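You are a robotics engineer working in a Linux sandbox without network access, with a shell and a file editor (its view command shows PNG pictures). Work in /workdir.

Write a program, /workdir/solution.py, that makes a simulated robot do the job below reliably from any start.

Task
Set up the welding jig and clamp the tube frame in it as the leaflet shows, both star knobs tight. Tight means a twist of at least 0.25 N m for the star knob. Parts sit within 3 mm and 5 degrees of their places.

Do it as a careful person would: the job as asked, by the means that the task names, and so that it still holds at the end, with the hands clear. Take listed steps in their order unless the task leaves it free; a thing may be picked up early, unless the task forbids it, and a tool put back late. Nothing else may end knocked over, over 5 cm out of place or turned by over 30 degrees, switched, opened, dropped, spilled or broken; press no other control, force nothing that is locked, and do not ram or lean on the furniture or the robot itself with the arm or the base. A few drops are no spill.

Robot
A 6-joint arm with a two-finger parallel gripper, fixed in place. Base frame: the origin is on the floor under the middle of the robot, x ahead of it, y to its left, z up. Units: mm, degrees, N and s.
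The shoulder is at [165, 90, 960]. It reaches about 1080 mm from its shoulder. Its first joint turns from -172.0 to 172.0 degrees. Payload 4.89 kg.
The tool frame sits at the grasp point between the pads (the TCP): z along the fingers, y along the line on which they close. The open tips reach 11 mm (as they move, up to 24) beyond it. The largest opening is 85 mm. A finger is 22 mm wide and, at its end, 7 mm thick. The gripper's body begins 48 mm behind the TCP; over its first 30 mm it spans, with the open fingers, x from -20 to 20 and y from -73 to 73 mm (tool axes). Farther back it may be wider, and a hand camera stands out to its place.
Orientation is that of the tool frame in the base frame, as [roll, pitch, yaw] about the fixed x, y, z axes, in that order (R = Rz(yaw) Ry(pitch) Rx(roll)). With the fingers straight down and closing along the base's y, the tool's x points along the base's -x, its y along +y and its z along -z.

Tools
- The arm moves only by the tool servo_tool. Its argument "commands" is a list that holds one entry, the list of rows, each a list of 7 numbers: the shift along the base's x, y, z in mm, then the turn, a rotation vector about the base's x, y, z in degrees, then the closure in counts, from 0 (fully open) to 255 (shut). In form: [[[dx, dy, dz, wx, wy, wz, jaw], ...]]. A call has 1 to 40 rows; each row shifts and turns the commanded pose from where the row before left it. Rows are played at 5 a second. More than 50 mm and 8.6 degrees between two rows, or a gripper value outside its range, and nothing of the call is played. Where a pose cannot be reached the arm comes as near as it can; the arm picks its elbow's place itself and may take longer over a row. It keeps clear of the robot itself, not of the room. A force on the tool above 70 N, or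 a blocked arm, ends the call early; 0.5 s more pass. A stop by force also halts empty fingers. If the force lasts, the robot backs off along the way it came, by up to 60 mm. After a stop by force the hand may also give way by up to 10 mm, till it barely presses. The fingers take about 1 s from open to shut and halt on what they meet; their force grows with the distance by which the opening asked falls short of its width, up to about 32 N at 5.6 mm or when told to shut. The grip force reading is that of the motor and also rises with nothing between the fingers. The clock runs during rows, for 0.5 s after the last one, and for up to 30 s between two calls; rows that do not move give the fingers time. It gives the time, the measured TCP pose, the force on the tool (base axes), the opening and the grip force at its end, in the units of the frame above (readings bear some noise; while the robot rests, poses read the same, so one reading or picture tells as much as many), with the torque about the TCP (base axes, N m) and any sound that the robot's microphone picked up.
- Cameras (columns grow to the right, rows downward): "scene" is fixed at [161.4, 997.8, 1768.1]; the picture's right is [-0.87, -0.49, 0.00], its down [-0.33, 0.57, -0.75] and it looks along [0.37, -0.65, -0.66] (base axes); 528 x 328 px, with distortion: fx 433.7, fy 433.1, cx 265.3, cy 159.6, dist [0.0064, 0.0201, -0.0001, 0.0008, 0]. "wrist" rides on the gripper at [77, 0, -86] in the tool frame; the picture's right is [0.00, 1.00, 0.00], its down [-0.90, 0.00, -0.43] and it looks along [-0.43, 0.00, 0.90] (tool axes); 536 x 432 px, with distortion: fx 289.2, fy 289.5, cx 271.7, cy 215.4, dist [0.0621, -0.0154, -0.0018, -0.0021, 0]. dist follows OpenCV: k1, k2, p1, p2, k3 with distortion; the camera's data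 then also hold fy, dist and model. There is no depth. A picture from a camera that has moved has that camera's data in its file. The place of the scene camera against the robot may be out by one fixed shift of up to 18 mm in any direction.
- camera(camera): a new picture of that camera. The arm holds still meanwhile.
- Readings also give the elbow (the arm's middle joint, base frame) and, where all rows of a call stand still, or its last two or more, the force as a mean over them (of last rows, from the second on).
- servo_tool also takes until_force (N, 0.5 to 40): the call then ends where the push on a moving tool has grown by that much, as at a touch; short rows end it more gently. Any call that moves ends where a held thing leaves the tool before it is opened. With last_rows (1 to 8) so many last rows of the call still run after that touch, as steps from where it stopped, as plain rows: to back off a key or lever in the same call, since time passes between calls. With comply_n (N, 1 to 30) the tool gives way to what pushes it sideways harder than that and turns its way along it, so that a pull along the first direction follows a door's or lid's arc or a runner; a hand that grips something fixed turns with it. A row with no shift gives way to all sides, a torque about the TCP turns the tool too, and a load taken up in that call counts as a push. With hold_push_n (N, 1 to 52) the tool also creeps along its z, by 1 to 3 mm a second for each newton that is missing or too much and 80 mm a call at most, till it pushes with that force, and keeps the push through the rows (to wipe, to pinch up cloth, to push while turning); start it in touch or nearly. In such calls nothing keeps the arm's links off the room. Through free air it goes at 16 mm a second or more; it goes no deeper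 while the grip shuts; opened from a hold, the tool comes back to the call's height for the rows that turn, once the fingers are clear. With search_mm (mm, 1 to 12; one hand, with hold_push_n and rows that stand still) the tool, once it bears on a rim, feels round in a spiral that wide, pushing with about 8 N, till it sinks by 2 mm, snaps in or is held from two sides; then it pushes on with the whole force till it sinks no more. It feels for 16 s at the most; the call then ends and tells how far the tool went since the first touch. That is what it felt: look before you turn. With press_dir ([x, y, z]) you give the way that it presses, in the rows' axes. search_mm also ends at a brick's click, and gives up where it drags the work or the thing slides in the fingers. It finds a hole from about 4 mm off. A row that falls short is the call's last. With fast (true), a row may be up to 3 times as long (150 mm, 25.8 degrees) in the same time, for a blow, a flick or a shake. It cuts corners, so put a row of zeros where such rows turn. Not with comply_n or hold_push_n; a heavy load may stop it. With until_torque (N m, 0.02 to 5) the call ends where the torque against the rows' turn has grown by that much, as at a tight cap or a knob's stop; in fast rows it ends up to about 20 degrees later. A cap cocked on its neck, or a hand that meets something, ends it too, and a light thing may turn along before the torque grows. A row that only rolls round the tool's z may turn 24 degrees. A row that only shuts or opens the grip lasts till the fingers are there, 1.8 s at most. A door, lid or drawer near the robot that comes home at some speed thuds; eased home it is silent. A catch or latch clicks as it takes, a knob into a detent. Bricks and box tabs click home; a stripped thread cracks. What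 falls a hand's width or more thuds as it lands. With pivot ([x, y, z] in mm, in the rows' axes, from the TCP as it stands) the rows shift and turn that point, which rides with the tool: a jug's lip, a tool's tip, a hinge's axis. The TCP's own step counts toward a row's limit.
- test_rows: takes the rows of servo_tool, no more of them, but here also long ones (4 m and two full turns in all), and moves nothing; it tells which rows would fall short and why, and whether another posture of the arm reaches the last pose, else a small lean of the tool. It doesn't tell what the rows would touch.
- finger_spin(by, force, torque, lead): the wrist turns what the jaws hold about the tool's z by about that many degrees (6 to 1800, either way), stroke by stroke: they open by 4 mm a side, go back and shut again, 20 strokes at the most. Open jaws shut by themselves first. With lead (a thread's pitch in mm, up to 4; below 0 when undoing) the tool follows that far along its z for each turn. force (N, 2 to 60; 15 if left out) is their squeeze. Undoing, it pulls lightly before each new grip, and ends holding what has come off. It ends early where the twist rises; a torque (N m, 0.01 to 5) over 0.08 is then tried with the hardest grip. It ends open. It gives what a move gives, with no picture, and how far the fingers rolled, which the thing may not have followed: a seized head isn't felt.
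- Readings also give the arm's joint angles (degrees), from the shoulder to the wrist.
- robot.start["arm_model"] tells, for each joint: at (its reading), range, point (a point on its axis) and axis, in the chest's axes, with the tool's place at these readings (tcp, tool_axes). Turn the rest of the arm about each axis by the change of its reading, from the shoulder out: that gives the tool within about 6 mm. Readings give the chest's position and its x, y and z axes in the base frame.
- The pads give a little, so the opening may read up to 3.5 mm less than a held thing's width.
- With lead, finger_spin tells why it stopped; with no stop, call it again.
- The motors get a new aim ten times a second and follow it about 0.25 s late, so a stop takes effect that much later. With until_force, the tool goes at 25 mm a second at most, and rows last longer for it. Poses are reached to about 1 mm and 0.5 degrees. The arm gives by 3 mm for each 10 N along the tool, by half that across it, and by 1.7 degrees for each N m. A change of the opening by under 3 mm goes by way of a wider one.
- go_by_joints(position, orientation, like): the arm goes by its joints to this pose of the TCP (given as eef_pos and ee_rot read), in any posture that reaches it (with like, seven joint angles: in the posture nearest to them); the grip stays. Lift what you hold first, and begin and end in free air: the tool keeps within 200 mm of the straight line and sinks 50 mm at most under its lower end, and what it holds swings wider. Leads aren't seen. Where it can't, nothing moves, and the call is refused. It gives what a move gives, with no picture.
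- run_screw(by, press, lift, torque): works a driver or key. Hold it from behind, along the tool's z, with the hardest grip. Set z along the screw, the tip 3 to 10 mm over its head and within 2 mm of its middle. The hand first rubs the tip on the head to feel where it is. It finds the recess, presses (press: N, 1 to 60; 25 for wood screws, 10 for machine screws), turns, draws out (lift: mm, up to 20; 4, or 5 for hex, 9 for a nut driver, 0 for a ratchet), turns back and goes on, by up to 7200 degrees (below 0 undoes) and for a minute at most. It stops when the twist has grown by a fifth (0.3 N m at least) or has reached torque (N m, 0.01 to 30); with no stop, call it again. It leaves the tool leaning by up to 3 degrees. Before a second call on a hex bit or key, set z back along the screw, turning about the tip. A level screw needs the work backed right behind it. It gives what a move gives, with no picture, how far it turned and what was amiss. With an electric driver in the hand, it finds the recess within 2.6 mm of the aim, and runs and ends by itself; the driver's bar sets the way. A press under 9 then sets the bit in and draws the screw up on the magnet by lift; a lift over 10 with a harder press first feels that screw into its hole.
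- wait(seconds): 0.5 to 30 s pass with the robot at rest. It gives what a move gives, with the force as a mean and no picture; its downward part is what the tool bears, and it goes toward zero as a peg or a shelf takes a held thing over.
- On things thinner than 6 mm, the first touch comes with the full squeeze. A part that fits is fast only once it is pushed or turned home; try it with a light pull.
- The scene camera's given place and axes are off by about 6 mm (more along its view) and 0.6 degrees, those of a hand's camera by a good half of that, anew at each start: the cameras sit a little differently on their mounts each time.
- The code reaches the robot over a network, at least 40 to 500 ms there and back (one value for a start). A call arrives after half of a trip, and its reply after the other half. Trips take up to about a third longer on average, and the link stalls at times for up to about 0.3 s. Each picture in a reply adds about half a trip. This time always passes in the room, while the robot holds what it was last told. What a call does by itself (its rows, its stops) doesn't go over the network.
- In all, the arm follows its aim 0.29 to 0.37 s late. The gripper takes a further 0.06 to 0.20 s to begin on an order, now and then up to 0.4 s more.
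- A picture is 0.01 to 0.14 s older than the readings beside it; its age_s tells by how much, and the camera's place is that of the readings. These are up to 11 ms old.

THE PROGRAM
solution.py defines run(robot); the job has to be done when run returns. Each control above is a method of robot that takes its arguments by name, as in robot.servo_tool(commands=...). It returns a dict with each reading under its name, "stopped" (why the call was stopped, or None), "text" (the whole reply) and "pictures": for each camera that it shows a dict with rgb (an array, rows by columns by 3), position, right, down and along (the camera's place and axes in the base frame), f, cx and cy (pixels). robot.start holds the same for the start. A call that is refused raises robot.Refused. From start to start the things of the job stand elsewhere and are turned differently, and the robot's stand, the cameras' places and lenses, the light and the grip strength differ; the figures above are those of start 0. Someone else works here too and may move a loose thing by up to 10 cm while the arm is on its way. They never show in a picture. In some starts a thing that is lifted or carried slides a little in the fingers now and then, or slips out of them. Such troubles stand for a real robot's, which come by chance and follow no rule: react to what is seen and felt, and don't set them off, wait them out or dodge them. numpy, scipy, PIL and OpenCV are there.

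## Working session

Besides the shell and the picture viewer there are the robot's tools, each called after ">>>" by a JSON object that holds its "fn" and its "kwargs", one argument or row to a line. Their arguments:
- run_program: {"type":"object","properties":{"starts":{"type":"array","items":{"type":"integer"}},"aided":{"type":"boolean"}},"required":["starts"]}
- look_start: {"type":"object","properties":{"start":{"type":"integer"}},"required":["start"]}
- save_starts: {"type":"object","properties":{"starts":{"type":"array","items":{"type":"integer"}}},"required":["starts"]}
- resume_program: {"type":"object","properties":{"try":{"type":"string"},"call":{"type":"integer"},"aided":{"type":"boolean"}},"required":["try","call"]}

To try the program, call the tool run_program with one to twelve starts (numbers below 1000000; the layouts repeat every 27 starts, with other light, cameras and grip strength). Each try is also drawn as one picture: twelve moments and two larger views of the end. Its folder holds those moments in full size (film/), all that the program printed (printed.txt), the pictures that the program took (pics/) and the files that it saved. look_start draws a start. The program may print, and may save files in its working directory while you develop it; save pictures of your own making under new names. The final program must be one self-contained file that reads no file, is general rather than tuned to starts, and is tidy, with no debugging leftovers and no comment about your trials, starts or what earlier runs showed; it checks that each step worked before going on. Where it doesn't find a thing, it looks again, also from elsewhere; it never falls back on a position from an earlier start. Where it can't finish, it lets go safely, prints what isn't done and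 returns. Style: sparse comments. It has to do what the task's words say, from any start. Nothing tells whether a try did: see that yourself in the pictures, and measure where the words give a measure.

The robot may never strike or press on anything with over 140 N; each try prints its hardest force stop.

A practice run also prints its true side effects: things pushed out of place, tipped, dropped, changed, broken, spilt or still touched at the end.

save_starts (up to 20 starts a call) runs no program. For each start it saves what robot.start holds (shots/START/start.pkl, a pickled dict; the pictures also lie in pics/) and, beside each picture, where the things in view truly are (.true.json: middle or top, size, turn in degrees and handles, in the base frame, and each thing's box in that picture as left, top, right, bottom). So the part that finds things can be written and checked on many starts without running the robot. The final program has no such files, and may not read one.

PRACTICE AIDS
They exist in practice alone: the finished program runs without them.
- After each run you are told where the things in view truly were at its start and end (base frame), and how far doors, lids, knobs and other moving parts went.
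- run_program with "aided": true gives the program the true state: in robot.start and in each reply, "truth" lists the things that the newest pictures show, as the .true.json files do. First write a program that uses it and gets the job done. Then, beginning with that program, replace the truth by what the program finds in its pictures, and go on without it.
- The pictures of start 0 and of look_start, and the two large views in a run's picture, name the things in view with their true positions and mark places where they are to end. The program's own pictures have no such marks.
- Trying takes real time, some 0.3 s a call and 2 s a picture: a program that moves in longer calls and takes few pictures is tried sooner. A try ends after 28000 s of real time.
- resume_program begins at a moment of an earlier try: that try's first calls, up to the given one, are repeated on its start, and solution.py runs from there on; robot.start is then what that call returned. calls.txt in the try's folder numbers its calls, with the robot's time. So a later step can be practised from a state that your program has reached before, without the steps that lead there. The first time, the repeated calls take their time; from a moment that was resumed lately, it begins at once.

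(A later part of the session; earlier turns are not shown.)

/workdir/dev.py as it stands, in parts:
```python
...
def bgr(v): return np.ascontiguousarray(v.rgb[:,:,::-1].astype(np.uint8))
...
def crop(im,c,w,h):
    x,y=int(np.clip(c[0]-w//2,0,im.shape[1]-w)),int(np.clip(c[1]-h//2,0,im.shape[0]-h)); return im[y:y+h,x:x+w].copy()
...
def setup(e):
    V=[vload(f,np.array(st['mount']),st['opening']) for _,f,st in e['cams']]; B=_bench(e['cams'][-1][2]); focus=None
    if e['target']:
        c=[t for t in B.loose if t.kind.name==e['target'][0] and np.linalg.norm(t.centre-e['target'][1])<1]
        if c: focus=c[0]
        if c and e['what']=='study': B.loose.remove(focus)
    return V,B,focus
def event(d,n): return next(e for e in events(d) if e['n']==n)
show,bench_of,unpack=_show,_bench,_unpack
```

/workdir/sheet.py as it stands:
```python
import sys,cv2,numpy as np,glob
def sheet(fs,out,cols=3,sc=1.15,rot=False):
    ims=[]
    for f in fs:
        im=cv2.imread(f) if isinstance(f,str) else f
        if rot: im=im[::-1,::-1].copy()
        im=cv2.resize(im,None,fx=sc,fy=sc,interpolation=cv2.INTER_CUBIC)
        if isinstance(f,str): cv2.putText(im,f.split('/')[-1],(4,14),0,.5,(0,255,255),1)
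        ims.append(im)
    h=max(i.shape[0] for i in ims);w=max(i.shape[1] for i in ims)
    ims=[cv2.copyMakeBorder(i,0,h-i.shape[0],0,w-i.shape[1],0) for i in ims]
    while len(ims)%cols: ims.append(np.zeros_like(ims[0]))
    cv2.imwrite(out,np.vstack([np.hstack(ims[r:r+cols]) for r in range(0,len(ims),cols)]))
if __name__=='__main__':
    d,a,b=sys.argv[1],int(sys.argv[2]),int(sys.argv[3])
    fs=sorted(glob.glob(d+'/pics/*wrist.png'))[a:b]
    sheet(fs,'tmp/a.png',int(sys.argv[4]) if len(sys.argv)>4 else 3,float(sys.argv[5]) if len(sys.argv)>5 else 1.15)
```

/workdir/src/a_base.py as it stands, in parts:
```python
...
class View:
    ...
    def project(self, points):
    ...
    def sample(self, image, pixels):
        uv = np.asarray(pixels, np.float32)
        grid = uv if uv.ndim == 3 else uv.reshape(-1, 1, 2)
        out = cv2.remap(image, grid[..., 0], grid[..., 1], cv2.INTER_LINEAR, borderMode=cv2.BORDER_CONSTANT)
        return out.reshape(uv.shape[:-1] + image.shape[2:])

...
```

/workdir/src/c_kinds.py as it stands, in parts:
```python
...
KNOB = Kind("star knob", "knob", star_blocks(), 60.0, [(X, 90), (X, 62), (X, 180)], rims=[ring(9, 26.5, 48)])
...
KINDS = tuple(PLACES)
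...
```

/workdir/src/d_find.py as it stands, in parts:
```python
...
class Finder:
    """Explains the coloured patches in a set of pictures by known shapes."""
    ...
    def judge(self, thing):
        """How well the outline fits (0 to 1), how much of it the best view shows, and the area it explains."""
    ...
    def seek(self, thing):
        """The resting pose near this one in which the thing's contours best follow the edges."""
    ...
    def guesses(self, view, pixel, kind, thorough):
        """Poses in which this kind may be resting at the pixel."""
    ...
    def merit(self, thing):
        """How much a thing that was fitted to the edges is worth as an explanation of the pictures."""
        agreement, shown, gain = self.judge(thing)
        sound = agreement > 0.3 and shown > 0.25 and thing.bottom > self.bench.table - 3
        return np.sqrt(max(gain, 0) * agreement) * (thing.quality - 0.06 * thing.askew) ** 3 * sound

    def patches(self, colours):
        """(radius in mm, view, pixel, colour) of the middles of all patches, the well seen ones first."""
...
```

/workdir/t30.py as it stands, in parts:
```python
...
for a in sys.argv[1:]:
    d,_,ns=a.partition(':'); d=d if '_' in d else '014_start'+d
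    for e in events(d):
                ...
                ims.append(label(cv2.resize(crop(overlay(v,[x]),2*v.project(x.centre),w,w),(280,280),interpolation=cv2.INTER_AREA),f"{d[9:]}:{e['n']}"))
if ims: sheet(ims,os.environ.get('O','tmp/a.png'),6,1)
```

```bash
cd /workdir && cat > t31.py <<'E'
# t31.py RUN N kind x y z : debug identify near a point
from dev import *
import sys
d,n,kn=sys.argv[1],int(sys.argv[2]),sys.argv[3]; p=np.array(list(map(float,sys.argv[4:7])))
K=next(k for k in KINDS if k.name.startswith(kn)); V,B,f=setup(event(d if '_' in d else '014_start'+d,n))
F=Finder(B,V,B.mounted+B.loose)
ims=[]
for v in V[:6]: ims+=[cv2.resize(crop(x,v.project(p),120,120),None,fx=2.3,fy=2.3) for x in (bgr(v),cv2.cvtColor(((F.maps[v][K.colour]+1)*127).astype(np.uint8),cv2.COLOR_GRAY2BGR))]
sheet(ims,'tmp/a.png',6,1)
c=0
for radius,_,v,px,col in F.patches({'steel','red','brass','rust'}):
    if np.linalg.norm(v.project(p)-px)<30 and (col==K.colour or K is KNOB) and c<int(os.environ.get('N',2)):
        c+=1; print('seed',V.index(v),px,col,round(radius,1),v.sample(F.maps[v][K.colour],[px]))
        for g in F.guesses(v,px,K,True):
            s=F.seek(g); print('  ',show(g),'->',show(s),np.round(F.judge(s),2),round(F.merit(s),1))
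E
rm -f tmp/a.png; python t31.py 21 423 was 627 -333 814; mv tmp/a.png tmp/b.png; N=1 python t31.py 13 692 star 775 36 818;  python -c "
import cv2,numpy as np
cv2.imwrite('tmp/a.png',np.vstack([cv2.imread('tmp/b.png'),cv2.imread('tmp/a.png')]))"
```

```text
seed 2 [280. 172.] steel 5.8 [1.]
   washer@[645.0, -344.0, 745.3]q0.67 -> washer@[637.5, -350.0, 745.3] [0. 0. 0.] 0.0
   washer@[640.0, -341.3, 777.3]q0.24 -> washer@[632.8, -344.6, 777.3]q0.35 [1.9000e-01 2.3000e-01 2.7808e+02] 0.0
   washer@[636.2, -339.1, 802.3]q0.47 -> washer@[629.6, -333.1, 802.3]q0.42 [6.2000e-01 2.4000e-01 4.9195e+02] 0.0
   washer@[634.4, -338.2, 813.3]q0.72 -> washer@[627.7, -333.0, 813.3]q0.82 [1.000e+00 2.100e-01 6.542e+02] 0.0
   washer@[644.6, -343.8, 752.3]ax[0.87, -0.5, 0.0]q0.98 -> washer@[638.6, -351.3, 752.3]ax[0.87, -0.5, 0.0] [0. 0. 0.] 0.0
   washer@[639.6, -341.1, 784.3]ax[0.87, -0.5, 0.0]q0.39 -> washer@[631.5, -336.4, 784.3]ax[0.87, 0.49, 0.0]q0.45 [ 0.18  0.27 86.28] 0.0
   washer@[635.8, -338.9, 809.3]ax[0.71, -0.71, 0.0]q0.93 -> washer@[630.6, -337.5, 809.3]ax[-0.42, 0.91, 0.0]q0.34 [6.60000e-01 3.00000e-01 1.06734e+03] 1.0
   washer@[634.1, -338.0, 820.3]ax[0.71, -0.71, 0.0]q0.81 -> washer@[626.0, -334.7, 820.3]ax[0.54, 0.84, 0.0]q0.41 [5.4000e-01 2.6000e-01 5.0184e+02] 1.1
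seed 1 [268. 209.] steel 5.7 [1.]
   washer@[616.1, -394.3, 745.3]q0.27 -> washer@[608.6, -386.8, 745.3] [0. 0. 0.] 0.0
   washer@[633.1, -344.0, 802.3]q0.45 -> washer@[624.3, -343.0, 802.3]q0.42 [3.8000e-01 2.9000e-01 3.7492e+02] 0.9
   washer@[634.9, -338.6, 813.3]q0.66 -> washer@[627.7, -333.0, 813.3]q0.82 [1.0000e+00 2.1000e-01 6.5446e+02] 0.0
   washer@[619.3, -384.9, 752.3]ax[-0.71, 0.71, 0.0]q0.41 -> washer@[611.8, -377.4, 752.3]ax[0.71, -0.71, 0.0] [0. 0. 0.] 0.0
   washer@[628.1, -358.7, 784.3]ax[0.87, -0.5, 0.0]q0.52 -> washer@[619.7, -361.9, 784.3]ax[0.66, -0.75, 0.0]q0.39 [ 2.7000e-01  4.9000e-01 -3.6185e+02] 0.0
   washer@[635.0, -338.2, 809.3]ax[-0.87, 0.5, 0.0]q0.98 -> washer@[626.8, -336.7, 809.3]ax[0.34, 0.94, 0.0]q0.38 [7.6000e-01 2.8000e-01 6.4054e+02] 1.2
   washer@[638.1, -329.2, 820.3]ax[-0.97, 0.26, 0.0]q0.82 -> washer@[630.1, -330.2, 820.3]ax[-0.71, -0.71, 0.0]q0.43 [5.0000e-01 3.6000e-01 8.1581e+02] 1.6
seed 0 [274. 175.] red 9.5 [0.6176536]
   star knob@[781.5, 40.4, 785.2]q0.95 -> star knob@[774.0, 40.1, 785.2]q0.61 [1.   0.03 0.  ] 0.0
   star knob@[776.4, 41.7, 810.2]q0.94 -> star knob@[769.8, 39.4, 810.2]q0.70 [8.0000e-01 7.0000e-02 2.5433e+02] 0.0
   star knob@[774.8, 38.8, 790.2]ax[-0.97, -0.26, 0.0] -> star knob@[771.2, 35.8, 790.2]ax[-0.96, -0.3, 0.0]q0.52 [ 1.    0.03 26.13] 0.0
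   star knob@[774.8, 38.8, 790.2]ax[0.97, 0.26, 0.0]q0.96 -> star knob@[771.2, 35.8, 790.2]ax[-0.96, -0.3, 0.0]q0.52 [ 1.    0.03 26.13] 0.0
   star knob@[770.3, 38.6, 815.2]ax[-0.97, -0.26, 0.0] -> star knob@[765.7, 35.6, 815.2]ax[-0.23, -0.97, 0.0]q0.55 [6.000e-02 1.700e-01 8.953e+01] 0.0
   star knob@[770.3, 38.6, 815.2]ax[0.97, 0.26, 0.0]q0.96 -> star knob@[765.7, 35.6, 815.2]ax[-0.23, -0.97, 0.0]q0.55 [6.000e-02 1.700e-01 8.953e+01] 0.0
   star knob@[775.2, 38.8, 788.1]ax[-0.44, -0.76, 0.47] -> star knob@[783.7, 46.3, 788.1]ax[0.83, 0.31, 0.47]q0.31 [ 0.2   0.08 11.95] 0.0
   star knob@[775.2, 38.8, 788.1]ax[0.44, 0.76, 0.47]q0.96 -> star knob@[783.7, 46.3, 788.1]ax[0.83, 0.31, 0.47]q0.31 [ 0.2   0.08 11.95] 0.0
   star knob@[770.6, 38.6, 813.1]ax[-0.44, -0.76, 0.47] -> star knob@[771.7, 29.7, 813.1]ax[-0.2, -0.86, 0.47]q0.52 [ 0.    0.17 79.41] 0.0
   star knob@[770.6, 38.6, 813.1]ax[0.44, 0.76, 0.47]q0.96 -> star knob@[771.7, 29.7, 813.1]ax[-0.2, -0.86, 0.47]q0.52 [ 0.    0.17 79.41] 0.0
   star knob@[775.7, 38.8, 785.2]ax[-0.0, -0.0, -1.0]q0.95 -> star knob@[773.6, 42.6, 785.2]ax[-0.0, -0.0, -1.0]q0.45 [0.23 0.05 0.3 ] 0.0
   star knob@[771.2, 38.7, 810.2]ax[-0.0, -0.0, -1.0]q0.94 -> star knob@[772.3, 39.1, 810.2]ax[-0.0, -0.0, -1.0]q0.47 [7.0000e-01 6.0000e-02 2.1465e+02] 0.0
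```

View /workdir/tmp/a.png

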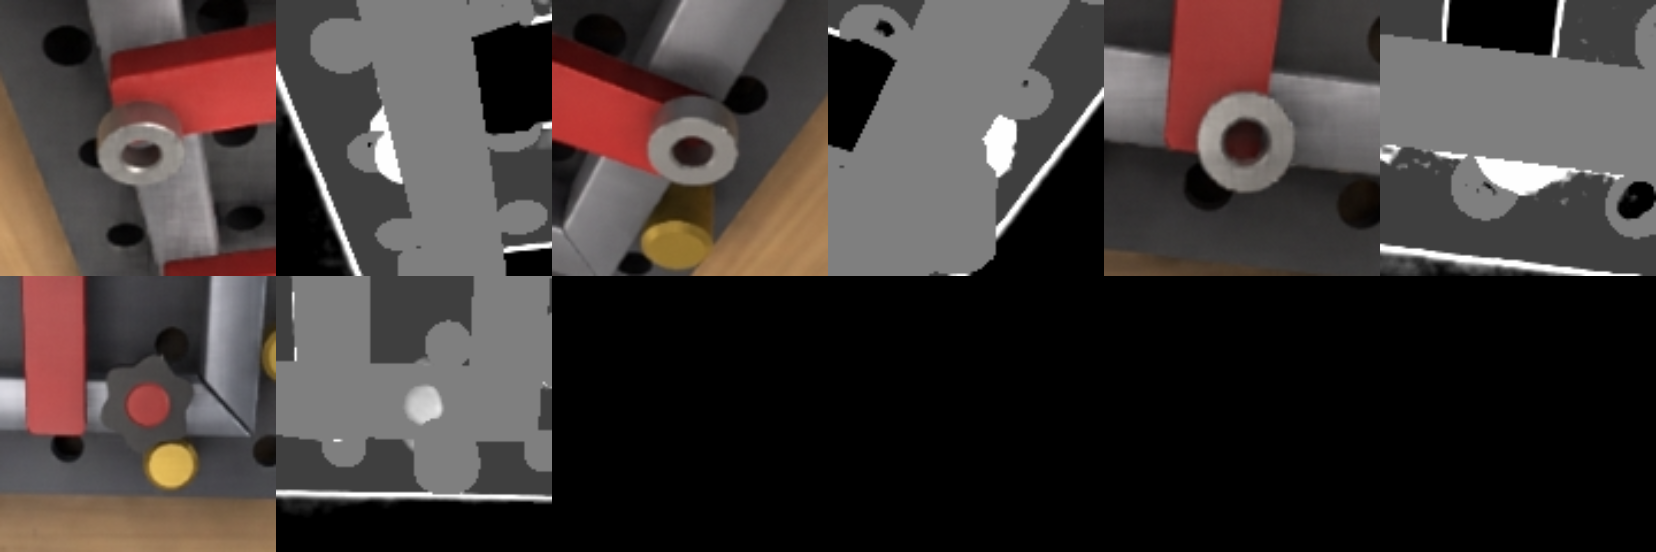

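```bash
cd /workdir && wc -l src/*.py && cat src/f_match.py
```

```text
  230 src/a_base.py
  110 src/b_plate.py
  195 src/c_kinds.py
  358 src/d_find.py
  106 src/e_bench.py
   42 src/f_match.py
  154 src/m_arm.py
  251 src/n_plan.py
   78 src/o_survey.py
  224 src/p_job.py
  163 src/q_job.py
   15 src/z_run.py
 1926 total


def match(thing, view, freedoms, ranges, contour, bonus=0.0):
    """Moves the thing to the best fit among these amounts of each freedom; returns the score of that fit.

    It stays near where it is unless another pose scores better by the bonus.
    """
    amounts = np.array([np.zeros(len(ranges))] + list(itertools.product(*ranges)))
    scores = edge_scores(view, thing, amounts @ freedoms, contour)
    fits = []
    for i in np.r_[0, np.argsort(-scores)[:5]]:
        trial = Thing(thing.kind, twisted(thing.pose, thing.centre, amounts[i] @ freedoms))
        align(trial, [view], freedoms, sharp_edges, (2.5, 2.0), 0.5, contour)
        trial.quality = edge_scores(view, trial, np.zeros((1, 6)), contour)[0]
        fits.append((trial.quality + bonus * (i == 0), trial))
    best = max(fits, key=lambda fit: fit[0])[1]
    thing.pose, thing.quality = best.pose, best.quality
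    return best.quality


def seat_in_fingers(held, view):
    """The load's pose in the tool's frame, as this picture shows it. It can slide and swing between the pads."""
    x, y, z = view.tool.R.T
    freedoms = np.array([np.r_[x, 0, 0, 0], np.r_[z, 0, 0, 0], np.r_[0, 0, 0, y]])
    ranges = np.arange(-10, 10.1, 1.0), np.arange(-3, 20, 1.5), np.arange(-24, 25, 4.0)
    unmoved, moved = (Thing(held.kind, view.tool @ held.pose) for _ in range(2))
    contour = Thing.rims if held.kind is KNOB else Thing.contours
    score = match(unmoved, view, freedoms[:1], [np.arange(-1.5, 1.6, 0.5)], contour)
    slid = match(moved, view, freedoms, ranges, contour) > max(score + 0.07, 0.7)
    return view.tool.inverse() @ (moved if slid else unmoved).pose


def seat_on_jig(thing, view):
    """Fits a mounted part in the ways in which it can be off its place; returns the score of that fit."""
    along, across, rise, swing = np.r_[thing.pose.R[:, 0], 0, 0, 0], np.r_[thing.pose.R[:, 1], 0, 0, 0], *np.eye(6)[[2, 5]]
    if thing.kind in TUBES:
        freedoms, ranges = [along, across, swing], [np.arange(-20, 21, 2.0), np.arange(-5, 5.1, 1.0), np.arange(-4, 4.1, 1.0)]
    elif thing.kind is CLAMP:
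        freedoms, ranges = [rise, swing], [np.arange(-2, 20, 1.0), np.arange(-30, 30.1, 1.0)]
    else:
        freedoms, ranges = [rise], [np.arange(-2, ENTRY[thing.kind], 0.7)]
    return match(thing, view, np.array(freedoms), ranges, Thing.rims, 0.03)
```

```bash
cd /workdir && cat src/a_base.py src/c_kinds.py
```

```text
"""Sets up the welding jig as its leaflet shows and clamps the tube frame in it."""
import functools
import itertools
from dataclasses import dataclass, field

import cv2
import numpy as np
from scipy import ndimage
from scipy.optimize import least_squares
from scipy.spatial import ConvexHull, cKDTree
from scipy.spatial.transform import Rotation

UP = np.array([0.0, 0.0, 1.0])
TOOL_DOWN = np.diag([-1.0, 1.0, -1.0])
CAMERA_AT = np.array([76.8, 0.0, -86.3])
CAMERA_LEAN = 25.5

# The jig's frame: origin in the middle of the plate's top, x from row A to row E, y from column 7 to column 1.
PITCH = 50.0
HOLE_RADIUS = 8.0
PLATE_HALF = np.array([125.0, 175.0])
PLATE_HEIGHT = 32.0
ROWS = "ABCDE"
STUDS = ("C3", "C5")
THREAD_PITCH = 1.5
WORK_AREA = ((-196.0, 400.0), (-680.0, 680.0))
HOLES = [r + str(c) for r in ROWS for c in range(1, 8) if r + str(c) not in STUDS]


class Trouble(Exception):
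    """A step could not be done."""


class Missing(Trouble):
    """A part is nowhere on the bench."""


def unit(v):
    v = np.asarray(v, float)
    return v / np.maximum(np.linalg.norm(v, axis=-1, keepdims=True), 1e-9)


def cross(a, b):
    return np.array([a[1] * b[2] - a[2] * b[1], a[2] * b[0] - a[0] * b[2], a[0] * b[1] - a[1] * b[0]])


def turn(axis, degrees):
    return Rotation.from_rotvec(unit(axis) * np.radians(degrees)).as_matrix()


def turn_between(a, b):
    """Rotation vector in degrees that takes orientation a to b."""
    return Rotation.from_matrix(b @ a.T).as_rotvec(degrees=True)


def heading(v):
    return np.degrees(np.arctan2(v[1], v[0]))


def wrap(degrees, period=360.0):
    return (degrees + period / 2) % period - period / 2


def level(degrees):
    return np.array([np.cos(np.radians(degrees)), np.sin(np.radians(degrees)), 0.0])


def tool_axes(yaw, lean=0.0):
    """Fingers down, camera facing along yaw; a positive lean swings the fingers that way."""
    return turn(UP, yaw) @ turn([0, 1, 0], -lean) @ TOOL_DOWN


def ring(radius, z=0.0, n=24):
    a = np.arange(n) * 2 * np.pi / n
    return np.c_[radius * np.cos(a), radius * np.sin(a), np.full(n, float(z))]


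def box(xs, ys, zs):
    return np.array(list(itertools.product(xs, ys, zs)), float)


def hole_at(name):
    return np.array([(ROWS.index(name[0]) - 2) * PITCH, (4 - int(name[1])) * PITCH, 0.0])


@dataclass
class Pose:
    p: np.ndarray
    R: np.ndarray = field(default_factory=lambda: np.eye(3))

    def __call__(self, points):
        return np.asarray(points, float) @ self.R.T + self.p

    def __matmul__(self, other):
        return Pose(self(other.p), self.R @ other.R)

    def inverse(self):
        return Pose(-self.R.T @ self.p, self.R.T)

    def moved(self, shift):
        return Pose(self.p + shift, self.R)


CAMERA = Pose(CAMERA_AT, turn([0, 1, 0], -CAMERA_LEAN) @ turn(UP, 90))


def tip_reach(opening):
    """How far the finger tips reach beyond the TCP at this opening."""
    return min(np.sqrt(57.0 ** 2 - (opening / 2 - 5.0) ** 2) - 32.0, 24.0)


def hand_blocks(opening):
    """Convex blocks, in the tool frame, that together cover the fingers and the gripper's body."""
    w, tip = opening / 2, tip_reach(opening)
    blocks = []
    for s in (-1, 1):
        pad = box((-11, 11), (s * w, s * (w + 7)), (tip,))
        root = box((-11, 11), (s * w, s * (w + 14)), (tip - 38,))
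        joint = box((-14, 14), (s * (w - 1), s * (w + 31)), (tip - 44, tip - 56))
        knuckle = box((-20, 20), (s * 6, s * 73), (-70, -85))
        blocks += [np.vstack([pad, root]), np.vstack([root, joint]), np.vstack([joint, knuckle])]
    return blocks + [box((-20, 20), (-32, 32), (-48, -85))]


class View:
    """One picture of the wrist camera, with its pose corrected by the calibrated mount error."""

    def __init__(self, picture, mount, opening):
        self.rgb = np.asarray(picture["rgb"], np.float32)
        self.size = np.array(self.rgb.shape[1::-1])
        self.focal = np.array([picture["f"], picture.get("fy", picture["f"])], float)
        self.centre = np.array([picture["cx"], picture["cy"]], float)
        self.dist = np.array(picture.get("dist", np.zeros(5)), float)
        axes = np.array([picture["right"], picture["down"], picture["along"]], float).T
        self.given = Pose(np.array(picture["position"], float), Rotation.from_matrix(axes).as_matrix())
        self.remount(mount)
        self.tool = self.given @ CAMERA.inverse()
        self.clear = 1 - cv2.dilate(self.draw([self.tool(b) for b in hand_blocks(opening)]), np.ones((7, 7)))

    def remount(self, mount):
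        self.pose = self.given @ Pose(mount[:3], Rotation.from_rotvec(mount[3:], degrees=True).as_matrix())

    def project(self, points):
        q = (np.asarray(points, float) - self.pose.p) @ self.pose.R
        xy = q[..., :2] / np.maximum(q[..., 2:], 1.0)
        x, y = xy[..., 0], xy[..., 1]
        r2 = np.minimum(x * x + y * y, 2.0)
        k1, k2, p1, p2, k3 = self.dist
        gain = 1 + r2 * (k1 + r2 * (k2 + r2 * k3))
        xc, yc = np.clip(x, -1.5, 1.5), np.clip(y, -1.5, 1.5)
        u = x * gain + 2 * p1 * xc * yc + p2 * (r2 + 2 * xc * xc)
        v = y * gain + p1 * (r2 + 2 * yc * yc) + 2 * p2 * xc * yc
        return np.clip(np.stack([u, v], -1) * self.focal + self.centre, -4000, 4000)

    def rays(self, pixels):
        matrix = np.array([[self.focal[0], 0, self.centre[0]], [0, self.focal[1], self.centre[1]], [0, 0, 1]])
        xy = cv2.undistortPoints(np.array(pixels, float).reshape(-1, 1, 2), matrix, self.dist)[:, 0]
        return unit(np.c_[xy, np.ones(len(xy))] @ self.pose.R.T)

    def on_level(self, pixels, z):
        d = self.rays(pixels)
        return self.pose.p + d * ((z - self.pose.p[2]) / np.minimum(d[:, 2], -1e-3))[:, None]

    def sample(self, image, pixels):
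        uv = np.asarray(pixels, np.float32)
        grid = uv if uv.ndim == 3 else uv.reshape(-1, 1, 2)
        out = cv2.remap(image, grid[..., 0], grid[..., 1], cv2.INTER_LINEAR, borderMode=cv2.BORDER_CONSTANT)
        return out.reshape(uv.shape[:-1] + image.shape[2:])

    def sees(self, pixels):
        return self.sample(self.clear.astype(np.float32), pixels) > 0.99

    def frames(self, points):
        """Which of the points fall within the picture."""
        pixels = self.project(points)
        ahead = (points - self.pose.p) @ self.pose.R[:, 2] > 20
        return ahead & np.all((pixels > 0) & (pixels < self.size), -1)

    def slopes(self):
        """The colour gradients along the rows and the columns, against the local brightness."""
        smooth = cv2.GaussianBlur(self.rgb, (0, 0), 1.0)
        scale = 8 * (0.05 * cv2.blur(self.rgb.mean(2), (7, 7))[..., None] + 1.5)
        return [cv2.Sobel(smooth, cv2.CV_32F, *order) / scale for order in ((1, 0), (0, 1))]

    def sight(self):
        """The direction of each pixel's ray."""
        coarse = np.mgrid[0:self.size[1] + 8:8, 0:self.size[0] + 8:8][::-1].transpose(1, 2, 0)
        rays = self.rays(coarse).reshape(coarse.shape[:2] + (3,)).astype(np.float32)
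        return self.sample(rays, np.mgrid[0:self.size[1], 0:self.size[0]][::-1].transpose(1, 2, 0) / 8)

    def cover(self, things):
        """Mask of the pixels whose rays meet one of these large things."""
        rays = self.sight[::2, ::2]
        ends = self.pose.p + 3000 * rays.reshape(-1, 3)
        hit = np.any([thing.hides(self.pose.p, ends) for thing in things], 0).reshape(rays.shape[:2])
        return cv2.resize(hit.astype(np.uint8), tuple(map(int, self.size)), interpolation=cv2.INTER_NEAREST)

    def draw(self, blocks):
        """Mask of the pixels that these convex blocks cover."""
        mask = np.zeros(self.rgb.shape[:2], np.uint8)
        for block in blocks:
            hull = cv2.convexHull(np.round(self.project(block) * 16).astype(np.int32))
            cv2.fillConvexPoly(mask, hull, 1, shift=4)
        return mask

    def edges(self, pixels, normals, reach, image=None):
        """Offset along each normal to the strongest colour step within reach, and that step's strength."""
        steps = np.arange(-reach - 1.0, reach + 1.01, 0.25)
        lines = pixels[:, None] + normals[:, None] * steps[None, :, None]
        values = self.sample(self.rgb if image is None else image, lines)
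        slope = ndimage.gaussian_filter1d(values.reshape(len(pixels), len(steps), -1), 2.5, axis=1, order=1)
        strength = 4 * np.linalg.norm(slope, axis=2)
        best = 4 + np.argmax((strength * np.exp(-0.25 * (steps / reach) ** 2))[:, 4:-4], axis=1)
        i = np.arange(len(pixels))
        before, at, after = strength[i, best - 1], strength[i, best], strength[i, best + 1]
        bend = before - 2 * at + after
        offset = steps[best] + 0.25 * np.clip(0.5 * (before - after) / np.minimum(bend, -1e-6), -1, 1)
        good = (best > 4) & (best < len(steps) - 5) & self.sees(lines[:, 0]) & self.sees(lines[:, -1])
        return offset, np.where(good, at, 0.0)


def outward_normals(outline):
    """Unit normals of a closed pixel outline that runs round a convex or star-shaped figure."""
    tangent = np.roll(outline, -1, -2) - np.roll(outline, 1, -2)
    normals = unit(np.stack([tangent[..., 1], -tangent[..., 0]], -1))
    outward = np.sum(normals * (outline - outline.mean(-2, keepdims=True)), (-1, -2), keepdims=True)
    return normals * np.sign(outward)


def lathe(*profile):
    """Convex block turned from (radius, height) pairs."""
    return np.vstack([ring(radius, z) for radius, z in profile])


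def border(corners, z, spacing=3.0):
    """Points along the closed polygon with these corners."""
    corners = np.c_[corners, np.full(len(corners), z)]
    return np.vstack([np.linspace(a, b, int(np.linalg.norm(b - a) / spacing) + 2)[1:-1]
                      for a, b in zip(corners, np.roll(corners, -1, 0))])


def skin(blocks, spacing):
    """Points spread over the surface of these convex blocks."""
    points = []
    for block in blocks:
        for a, b, c in block[ConvexHull(block).simplices]:
            n = int(max(np.linalg.norm(b - a), np.linalg.norm(c - a), np.linalg.norm(c - b)) / spacing * 1.5) + 1
            i, j = np.nonzero(np.add.outer(np.arange(n + 1), np.arange(n + 1)) <= n)
            points.append(a + np.outer(i / n, b - a) + np.outer(j / n, c - a))
    points = np.vstack(points)
    return points[np.unique(np.round(points / spacing), axis=0, return_index=True)[1]]


class Kind:
    """A rigid shape made of convex blocks. Its origin is in the middle of its underside, as it is mounted."""

    def __init__(self, name, colour, blocks, period=0.0, tips=(), rims=(), spacing=3.0):
        self.name, self.colour, self.blocks = name, colour, blocks
        self.period, self.rims = period, rims
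        self.cloud = skin(blocks, spacing)
        self.corners = np.vstack(blocks)
        self.low, self.high = self.corners.min(0), self.corners.max(0)
        self.height, self.long = self.high[2], self.high[0] > 50
        self.middle, self.radius = (self.low + self.high) / 2, np.linalg.norm(self.high - self.low) / 2
        shrink = np.maximum(1 - 9 / (self.high - self.low), 0.5)
        self.core = self.middle + (np.random.default_rng(0).permutation(self.cloud)[:80] - self.middle) * shrink
        self.bounds = [block.min(0) for block in blocks], [block.max(0) for block in blocks]
        self.planes = [np.unique(ConvexHull(block).equations.round(6), axis=0) for block in blocks]
        self.rests = [np.eye(3)] + [turn(axis, degrees) for axis, degrees in tips]


def tube(name, length):
    """A mitred square tube along x, with its long face toward +y."""
    ends = [box((-half, half), (y,), (0, 25)) for half, y in ((length / 2, 12.5), (length / 2 - 25, -12.5))]
    top = border([(length / 2, 12.5), (-length / 2, 12.5), (25 - length / 2, -12.5), (length / 2 - 25, -12.5)], 25)
    return Kind(name, "steel", [np.vstack(ends)], 360.0, [(X, 90), (X, -90)], [top])


def star_blocks():
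    lobe = np.vstack([lathe((5.0, 13), (5.0, 26)) + [15, 0, 0], box((6,), (-10, 10), (13, 26))])
    return [lathe((11, 0), (11, 13)), lathe((16, 13), (16, 26))] + [lobe @ turn(UP, 60 * i).T for i in range(6)]


X, Y = np.eye(3)[:2]
SHANK = 20.0
STOP = Kind("stop pin", "brass", [lathe((6.5, 0), (7.75, 2), (7.75, 20)), lathe((12.4, 20), (12.4, 49.5), (10.2, 52))],
            tips=[(Y, 90), (Y, 180)], rims=[ring(10.2, 52, 36)])
LOCATOR = Kind("locating pin", "steel", [lathe((6.5, 0), (7.8, 2), (7.8, 20)), lathe((11, 20), (11, 24)),
                                         lathe((5.7, 24), (5.7, 64), (4.2, 66))],
               tips=[(Y, 97)], rims=[ring(4.2, 66), ring(11, 24, 36)])
BARREL = Kind("hinge barrel", "rust", [lathe((11.5, 0), (11.5, 22))], tips=[(Y, 90)],
              rims=[ring(6.25, 22, 36), ring(11.5, 22, 36)])
WASHER = Kind("washer", "steel", [lathe((12, 0), (12, 10))], tips=[(Y, 90)], rims=[ring(5.6, 10, 36), ring(12, 10, 36)])
KNOB = Kind("star knob", "knob", star_blocks(), 60.0, [(X, 90), (X, 62), (X, 180)], rims=[ring(9, 26.5, 48)])
CLAMP = Kind("bridge clamp", "red", [box((-85, 85), (-12.5, 12.5), (0, 12))], 180.0, [(X, 90)],
             [ring(5.6, 12, 48), border([(85, 12.5), (-85, 12.5), (-85, -12.5), (85, -12.5)], 12)])
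LONG_TUBE, SHORT_TUBE = tube("long tube", 274.0), tube("short tube", 174.0)
TUBES = (LONG_TUBE, SHORT_TUBE)
ONE_WAY_UP = (STOP, LOCATOR, KNOB)


def places(names, z):
    return [Pose(hole_at(name) + z * UP) for name in names]


# The leaflet's steps in their order, with each part's place in the jig's frame.
PLACES = {
    STOP: places(("E2", "E6", "D1", "B7", "A2", "A6"), -SHANK),
    LONG_TUBE: [Pose(75 * level(yaw), turn(UP, yaw - 90)) for yaw in (0, 180)],
    SHORT_TUBE: [Pose(125 * level(yaw), turn(UP, yaw - 90)) for yaw in (90, 270)],
    LOCATOR: places(("C2", "C6"), -SHANK),
    BARREL: places(("C2", "C6"), 4),
    CLAMP: places(STUDS, 25),
    WASHER: places(STUDS, 37),
    KNOB: places(STUDS, 47),
}
KINDS = tuple(PLACES)
# How far above its place each kind first meets what takes it.
ENTRY = {STOP: 20, LOCATOR: 22, BARREL: 42, CLAMP: 30, WASHER: 18, KNOB: 8, LONG_TUBE: 32, SHORT_TUBE: 32}

PLATE = Kind("plate", None, [box((-125, 125), (-175, 175), (-PLATE_HEIGHT, 0)),
                             box((-20, 20), (-200, 200), (-PLATE_HEIGHT, -PLATE_HEIGHT + 10))], spacing=5.0)
BENCH_TOP = Kind("bench top", None, [box(*WORK_AREA, (-PLATE_HEIGHT - 1, -PLATE_HEIGHT))], spacing=100.0)
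STUD = Kind("stud", None, [lathe((5, 0), (5, 55))])
RACK = Kind("rack", "blue", [box((-47, 47), (-98, 98), (0, 22))], 180.0, spacing=4.0)
SHEET = box((-3, 3), (-215, 215), (0, 305)) @ turn(Y, 31).T
LEAFLET = Kind("leaflet", None, [SHEET, box((0, 200), (-215, 215), (0, 4))], spacing=10.0)


@dataclass(eq=False)
class Thing:
    kind: Kind
    pose: Pose
    quality: float = 0.0
    askew: bool = False

    @property
    def centre(self):
        return self.pose(self.kind.middle)

    @property
    def top(self):
        return self.pose(self.kind.corners)[:, 2].max()

    @property
    def bottom(self):
        return self.pose(self.kind.corners)[:, 2].min()

    @property
    def upright(self):
        return self.pose.R[2, 2] > 0.98

    def blocks(self):
        return [self.pose(block) for block in self.kind.blocks]

    def cloud(self):
        return self.pose(self.kind.cloud)

    def covers(self, point, margin=0.0):
        """Whether the point lies over this thing's footprint."""
        local = self.pose.inverse()(point)
        return np.all((local > self.kind.low - margin)[:2] & (local < self.kind.high + margin)[:2])

    def gap(self, points, most=10.0):
        """About the least distance from these points to the thing, counted up to most."""
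        x, y, z = self.pose.R.T @ (points - self.pose.p).T
        for planes, low, high in zip(self.kind.planes, *self.kind.bounds):
            near = np.flatnonzero((z > low[2] - most) & (z < high[2] + most) & (y > low[1] - most) & (y < high[1] + most)
                                  & (x > low[0] - most) & (x < high[0] + most))
            if len(near):
                most = min(most, (planes[:, :3] @ [x[near], y[near], z[near]] + planes[:, 3:]).max(0).min())
        return most

    def hides(self, eye, points):
        """Which of the points lie behind this thing, seen from eye."""
        back = self.pose.inverse()
        eye, points = back(eye), back(points)
        hidden = np.zeros(len(points), bool)
        for planes in self.kind.planes:
            gap = planes[:, :3] @ eye + planes[:, 3] + 0.3
            rate = (points - eye) @ planes[:, :3].T
            meet = -gap / np.where(np.abs(rate) < 1e-9, 1e-9, rate)
            hidden |= np.where(rate < 0, meet, 0).max(1) < np.minimum(np.where(rate >= 0, meet, 1).min(1), 1)
        return hidden

    def rims(self, view):
        """Points on the edges of the top face, their pixels and the outward normals there."""
        points = [self.pose(rim) for rim in self.kind.rims]
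        pixels = [view.project(rim) for rim in points]
        return np.vstack(points), np.vstack(pixels), np.vstack([outward_normals(rim) for rim in pixels])

    def contours(self, view):
        """The silhouette, and the edges of the top face or of its twin underneath if that faces the camera."""
        facing = unit(view.pose.p - self.centre) @ self.pose.R[:, 2]
        if facing < -0.2 and self.kind not in ONE_WAY_UP:
            return Thing(self.kind, self.pose @ Pose(self.kind.height * UP, turn(Y, 180))).contours(view)
        if facing < 0.2:
            return self.outline(view)
        return tuple(np.vstack(pair) for pair in zip(self.outline(view), self.rims(view)))

    def outline(self, view, spacing=2.5):
        """Points on the thing's silhouette in this view, their pixels and the outward normals there."""
        hulls, points, normals, owner = [], [], [], []
        for block in self.blocks():
            pixels = view.project(block)
            order = cv2.convexHull(pixels.astype(np.float32), returnPoints=False)[:, 0]
            corners, flat = block[order], pixels[order]
            sides = np.roll(flat, -1, 0) - flat
            outward = unit(np.c_[sides[:, 1], -sides[:, 0]])
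            run = np.r_[0, np.cumsum(np.linalg.norm(sides, axis=1) + 1e-9)]
            at = np.linspace(0, run[-1], int(np.clip(run[-1] / spacing, 12, 160)), endpoint=False)
            side = np.searchsorted(run, at, "right") - 1
            share = (at - run[side]) / (run[side + 1] - run[side])
            points.append(corners[side] + share[:, None] * (np.roll(corners, -1, 0) - corners)[side])
            normals.append(outward[side])
            owner.append(np.full(len(at), len(hulls)))
            hulls.append((outward, np.sum(outward * flat, 1)))
        points, normals, owner = np.vstack(points), np.vstack(normals), np.concatenate(owner)
        pixels = view.project(points)
        keep = np.ones(len(points), bool)
        for i, (outward, offsets) in enumerate(hulls):
            keep &= (owner == i) | (((pixels + normals) @ outward.T - offsets).max(1) > 0)
        return points[keep], pixels[keep], normals[keep]
```

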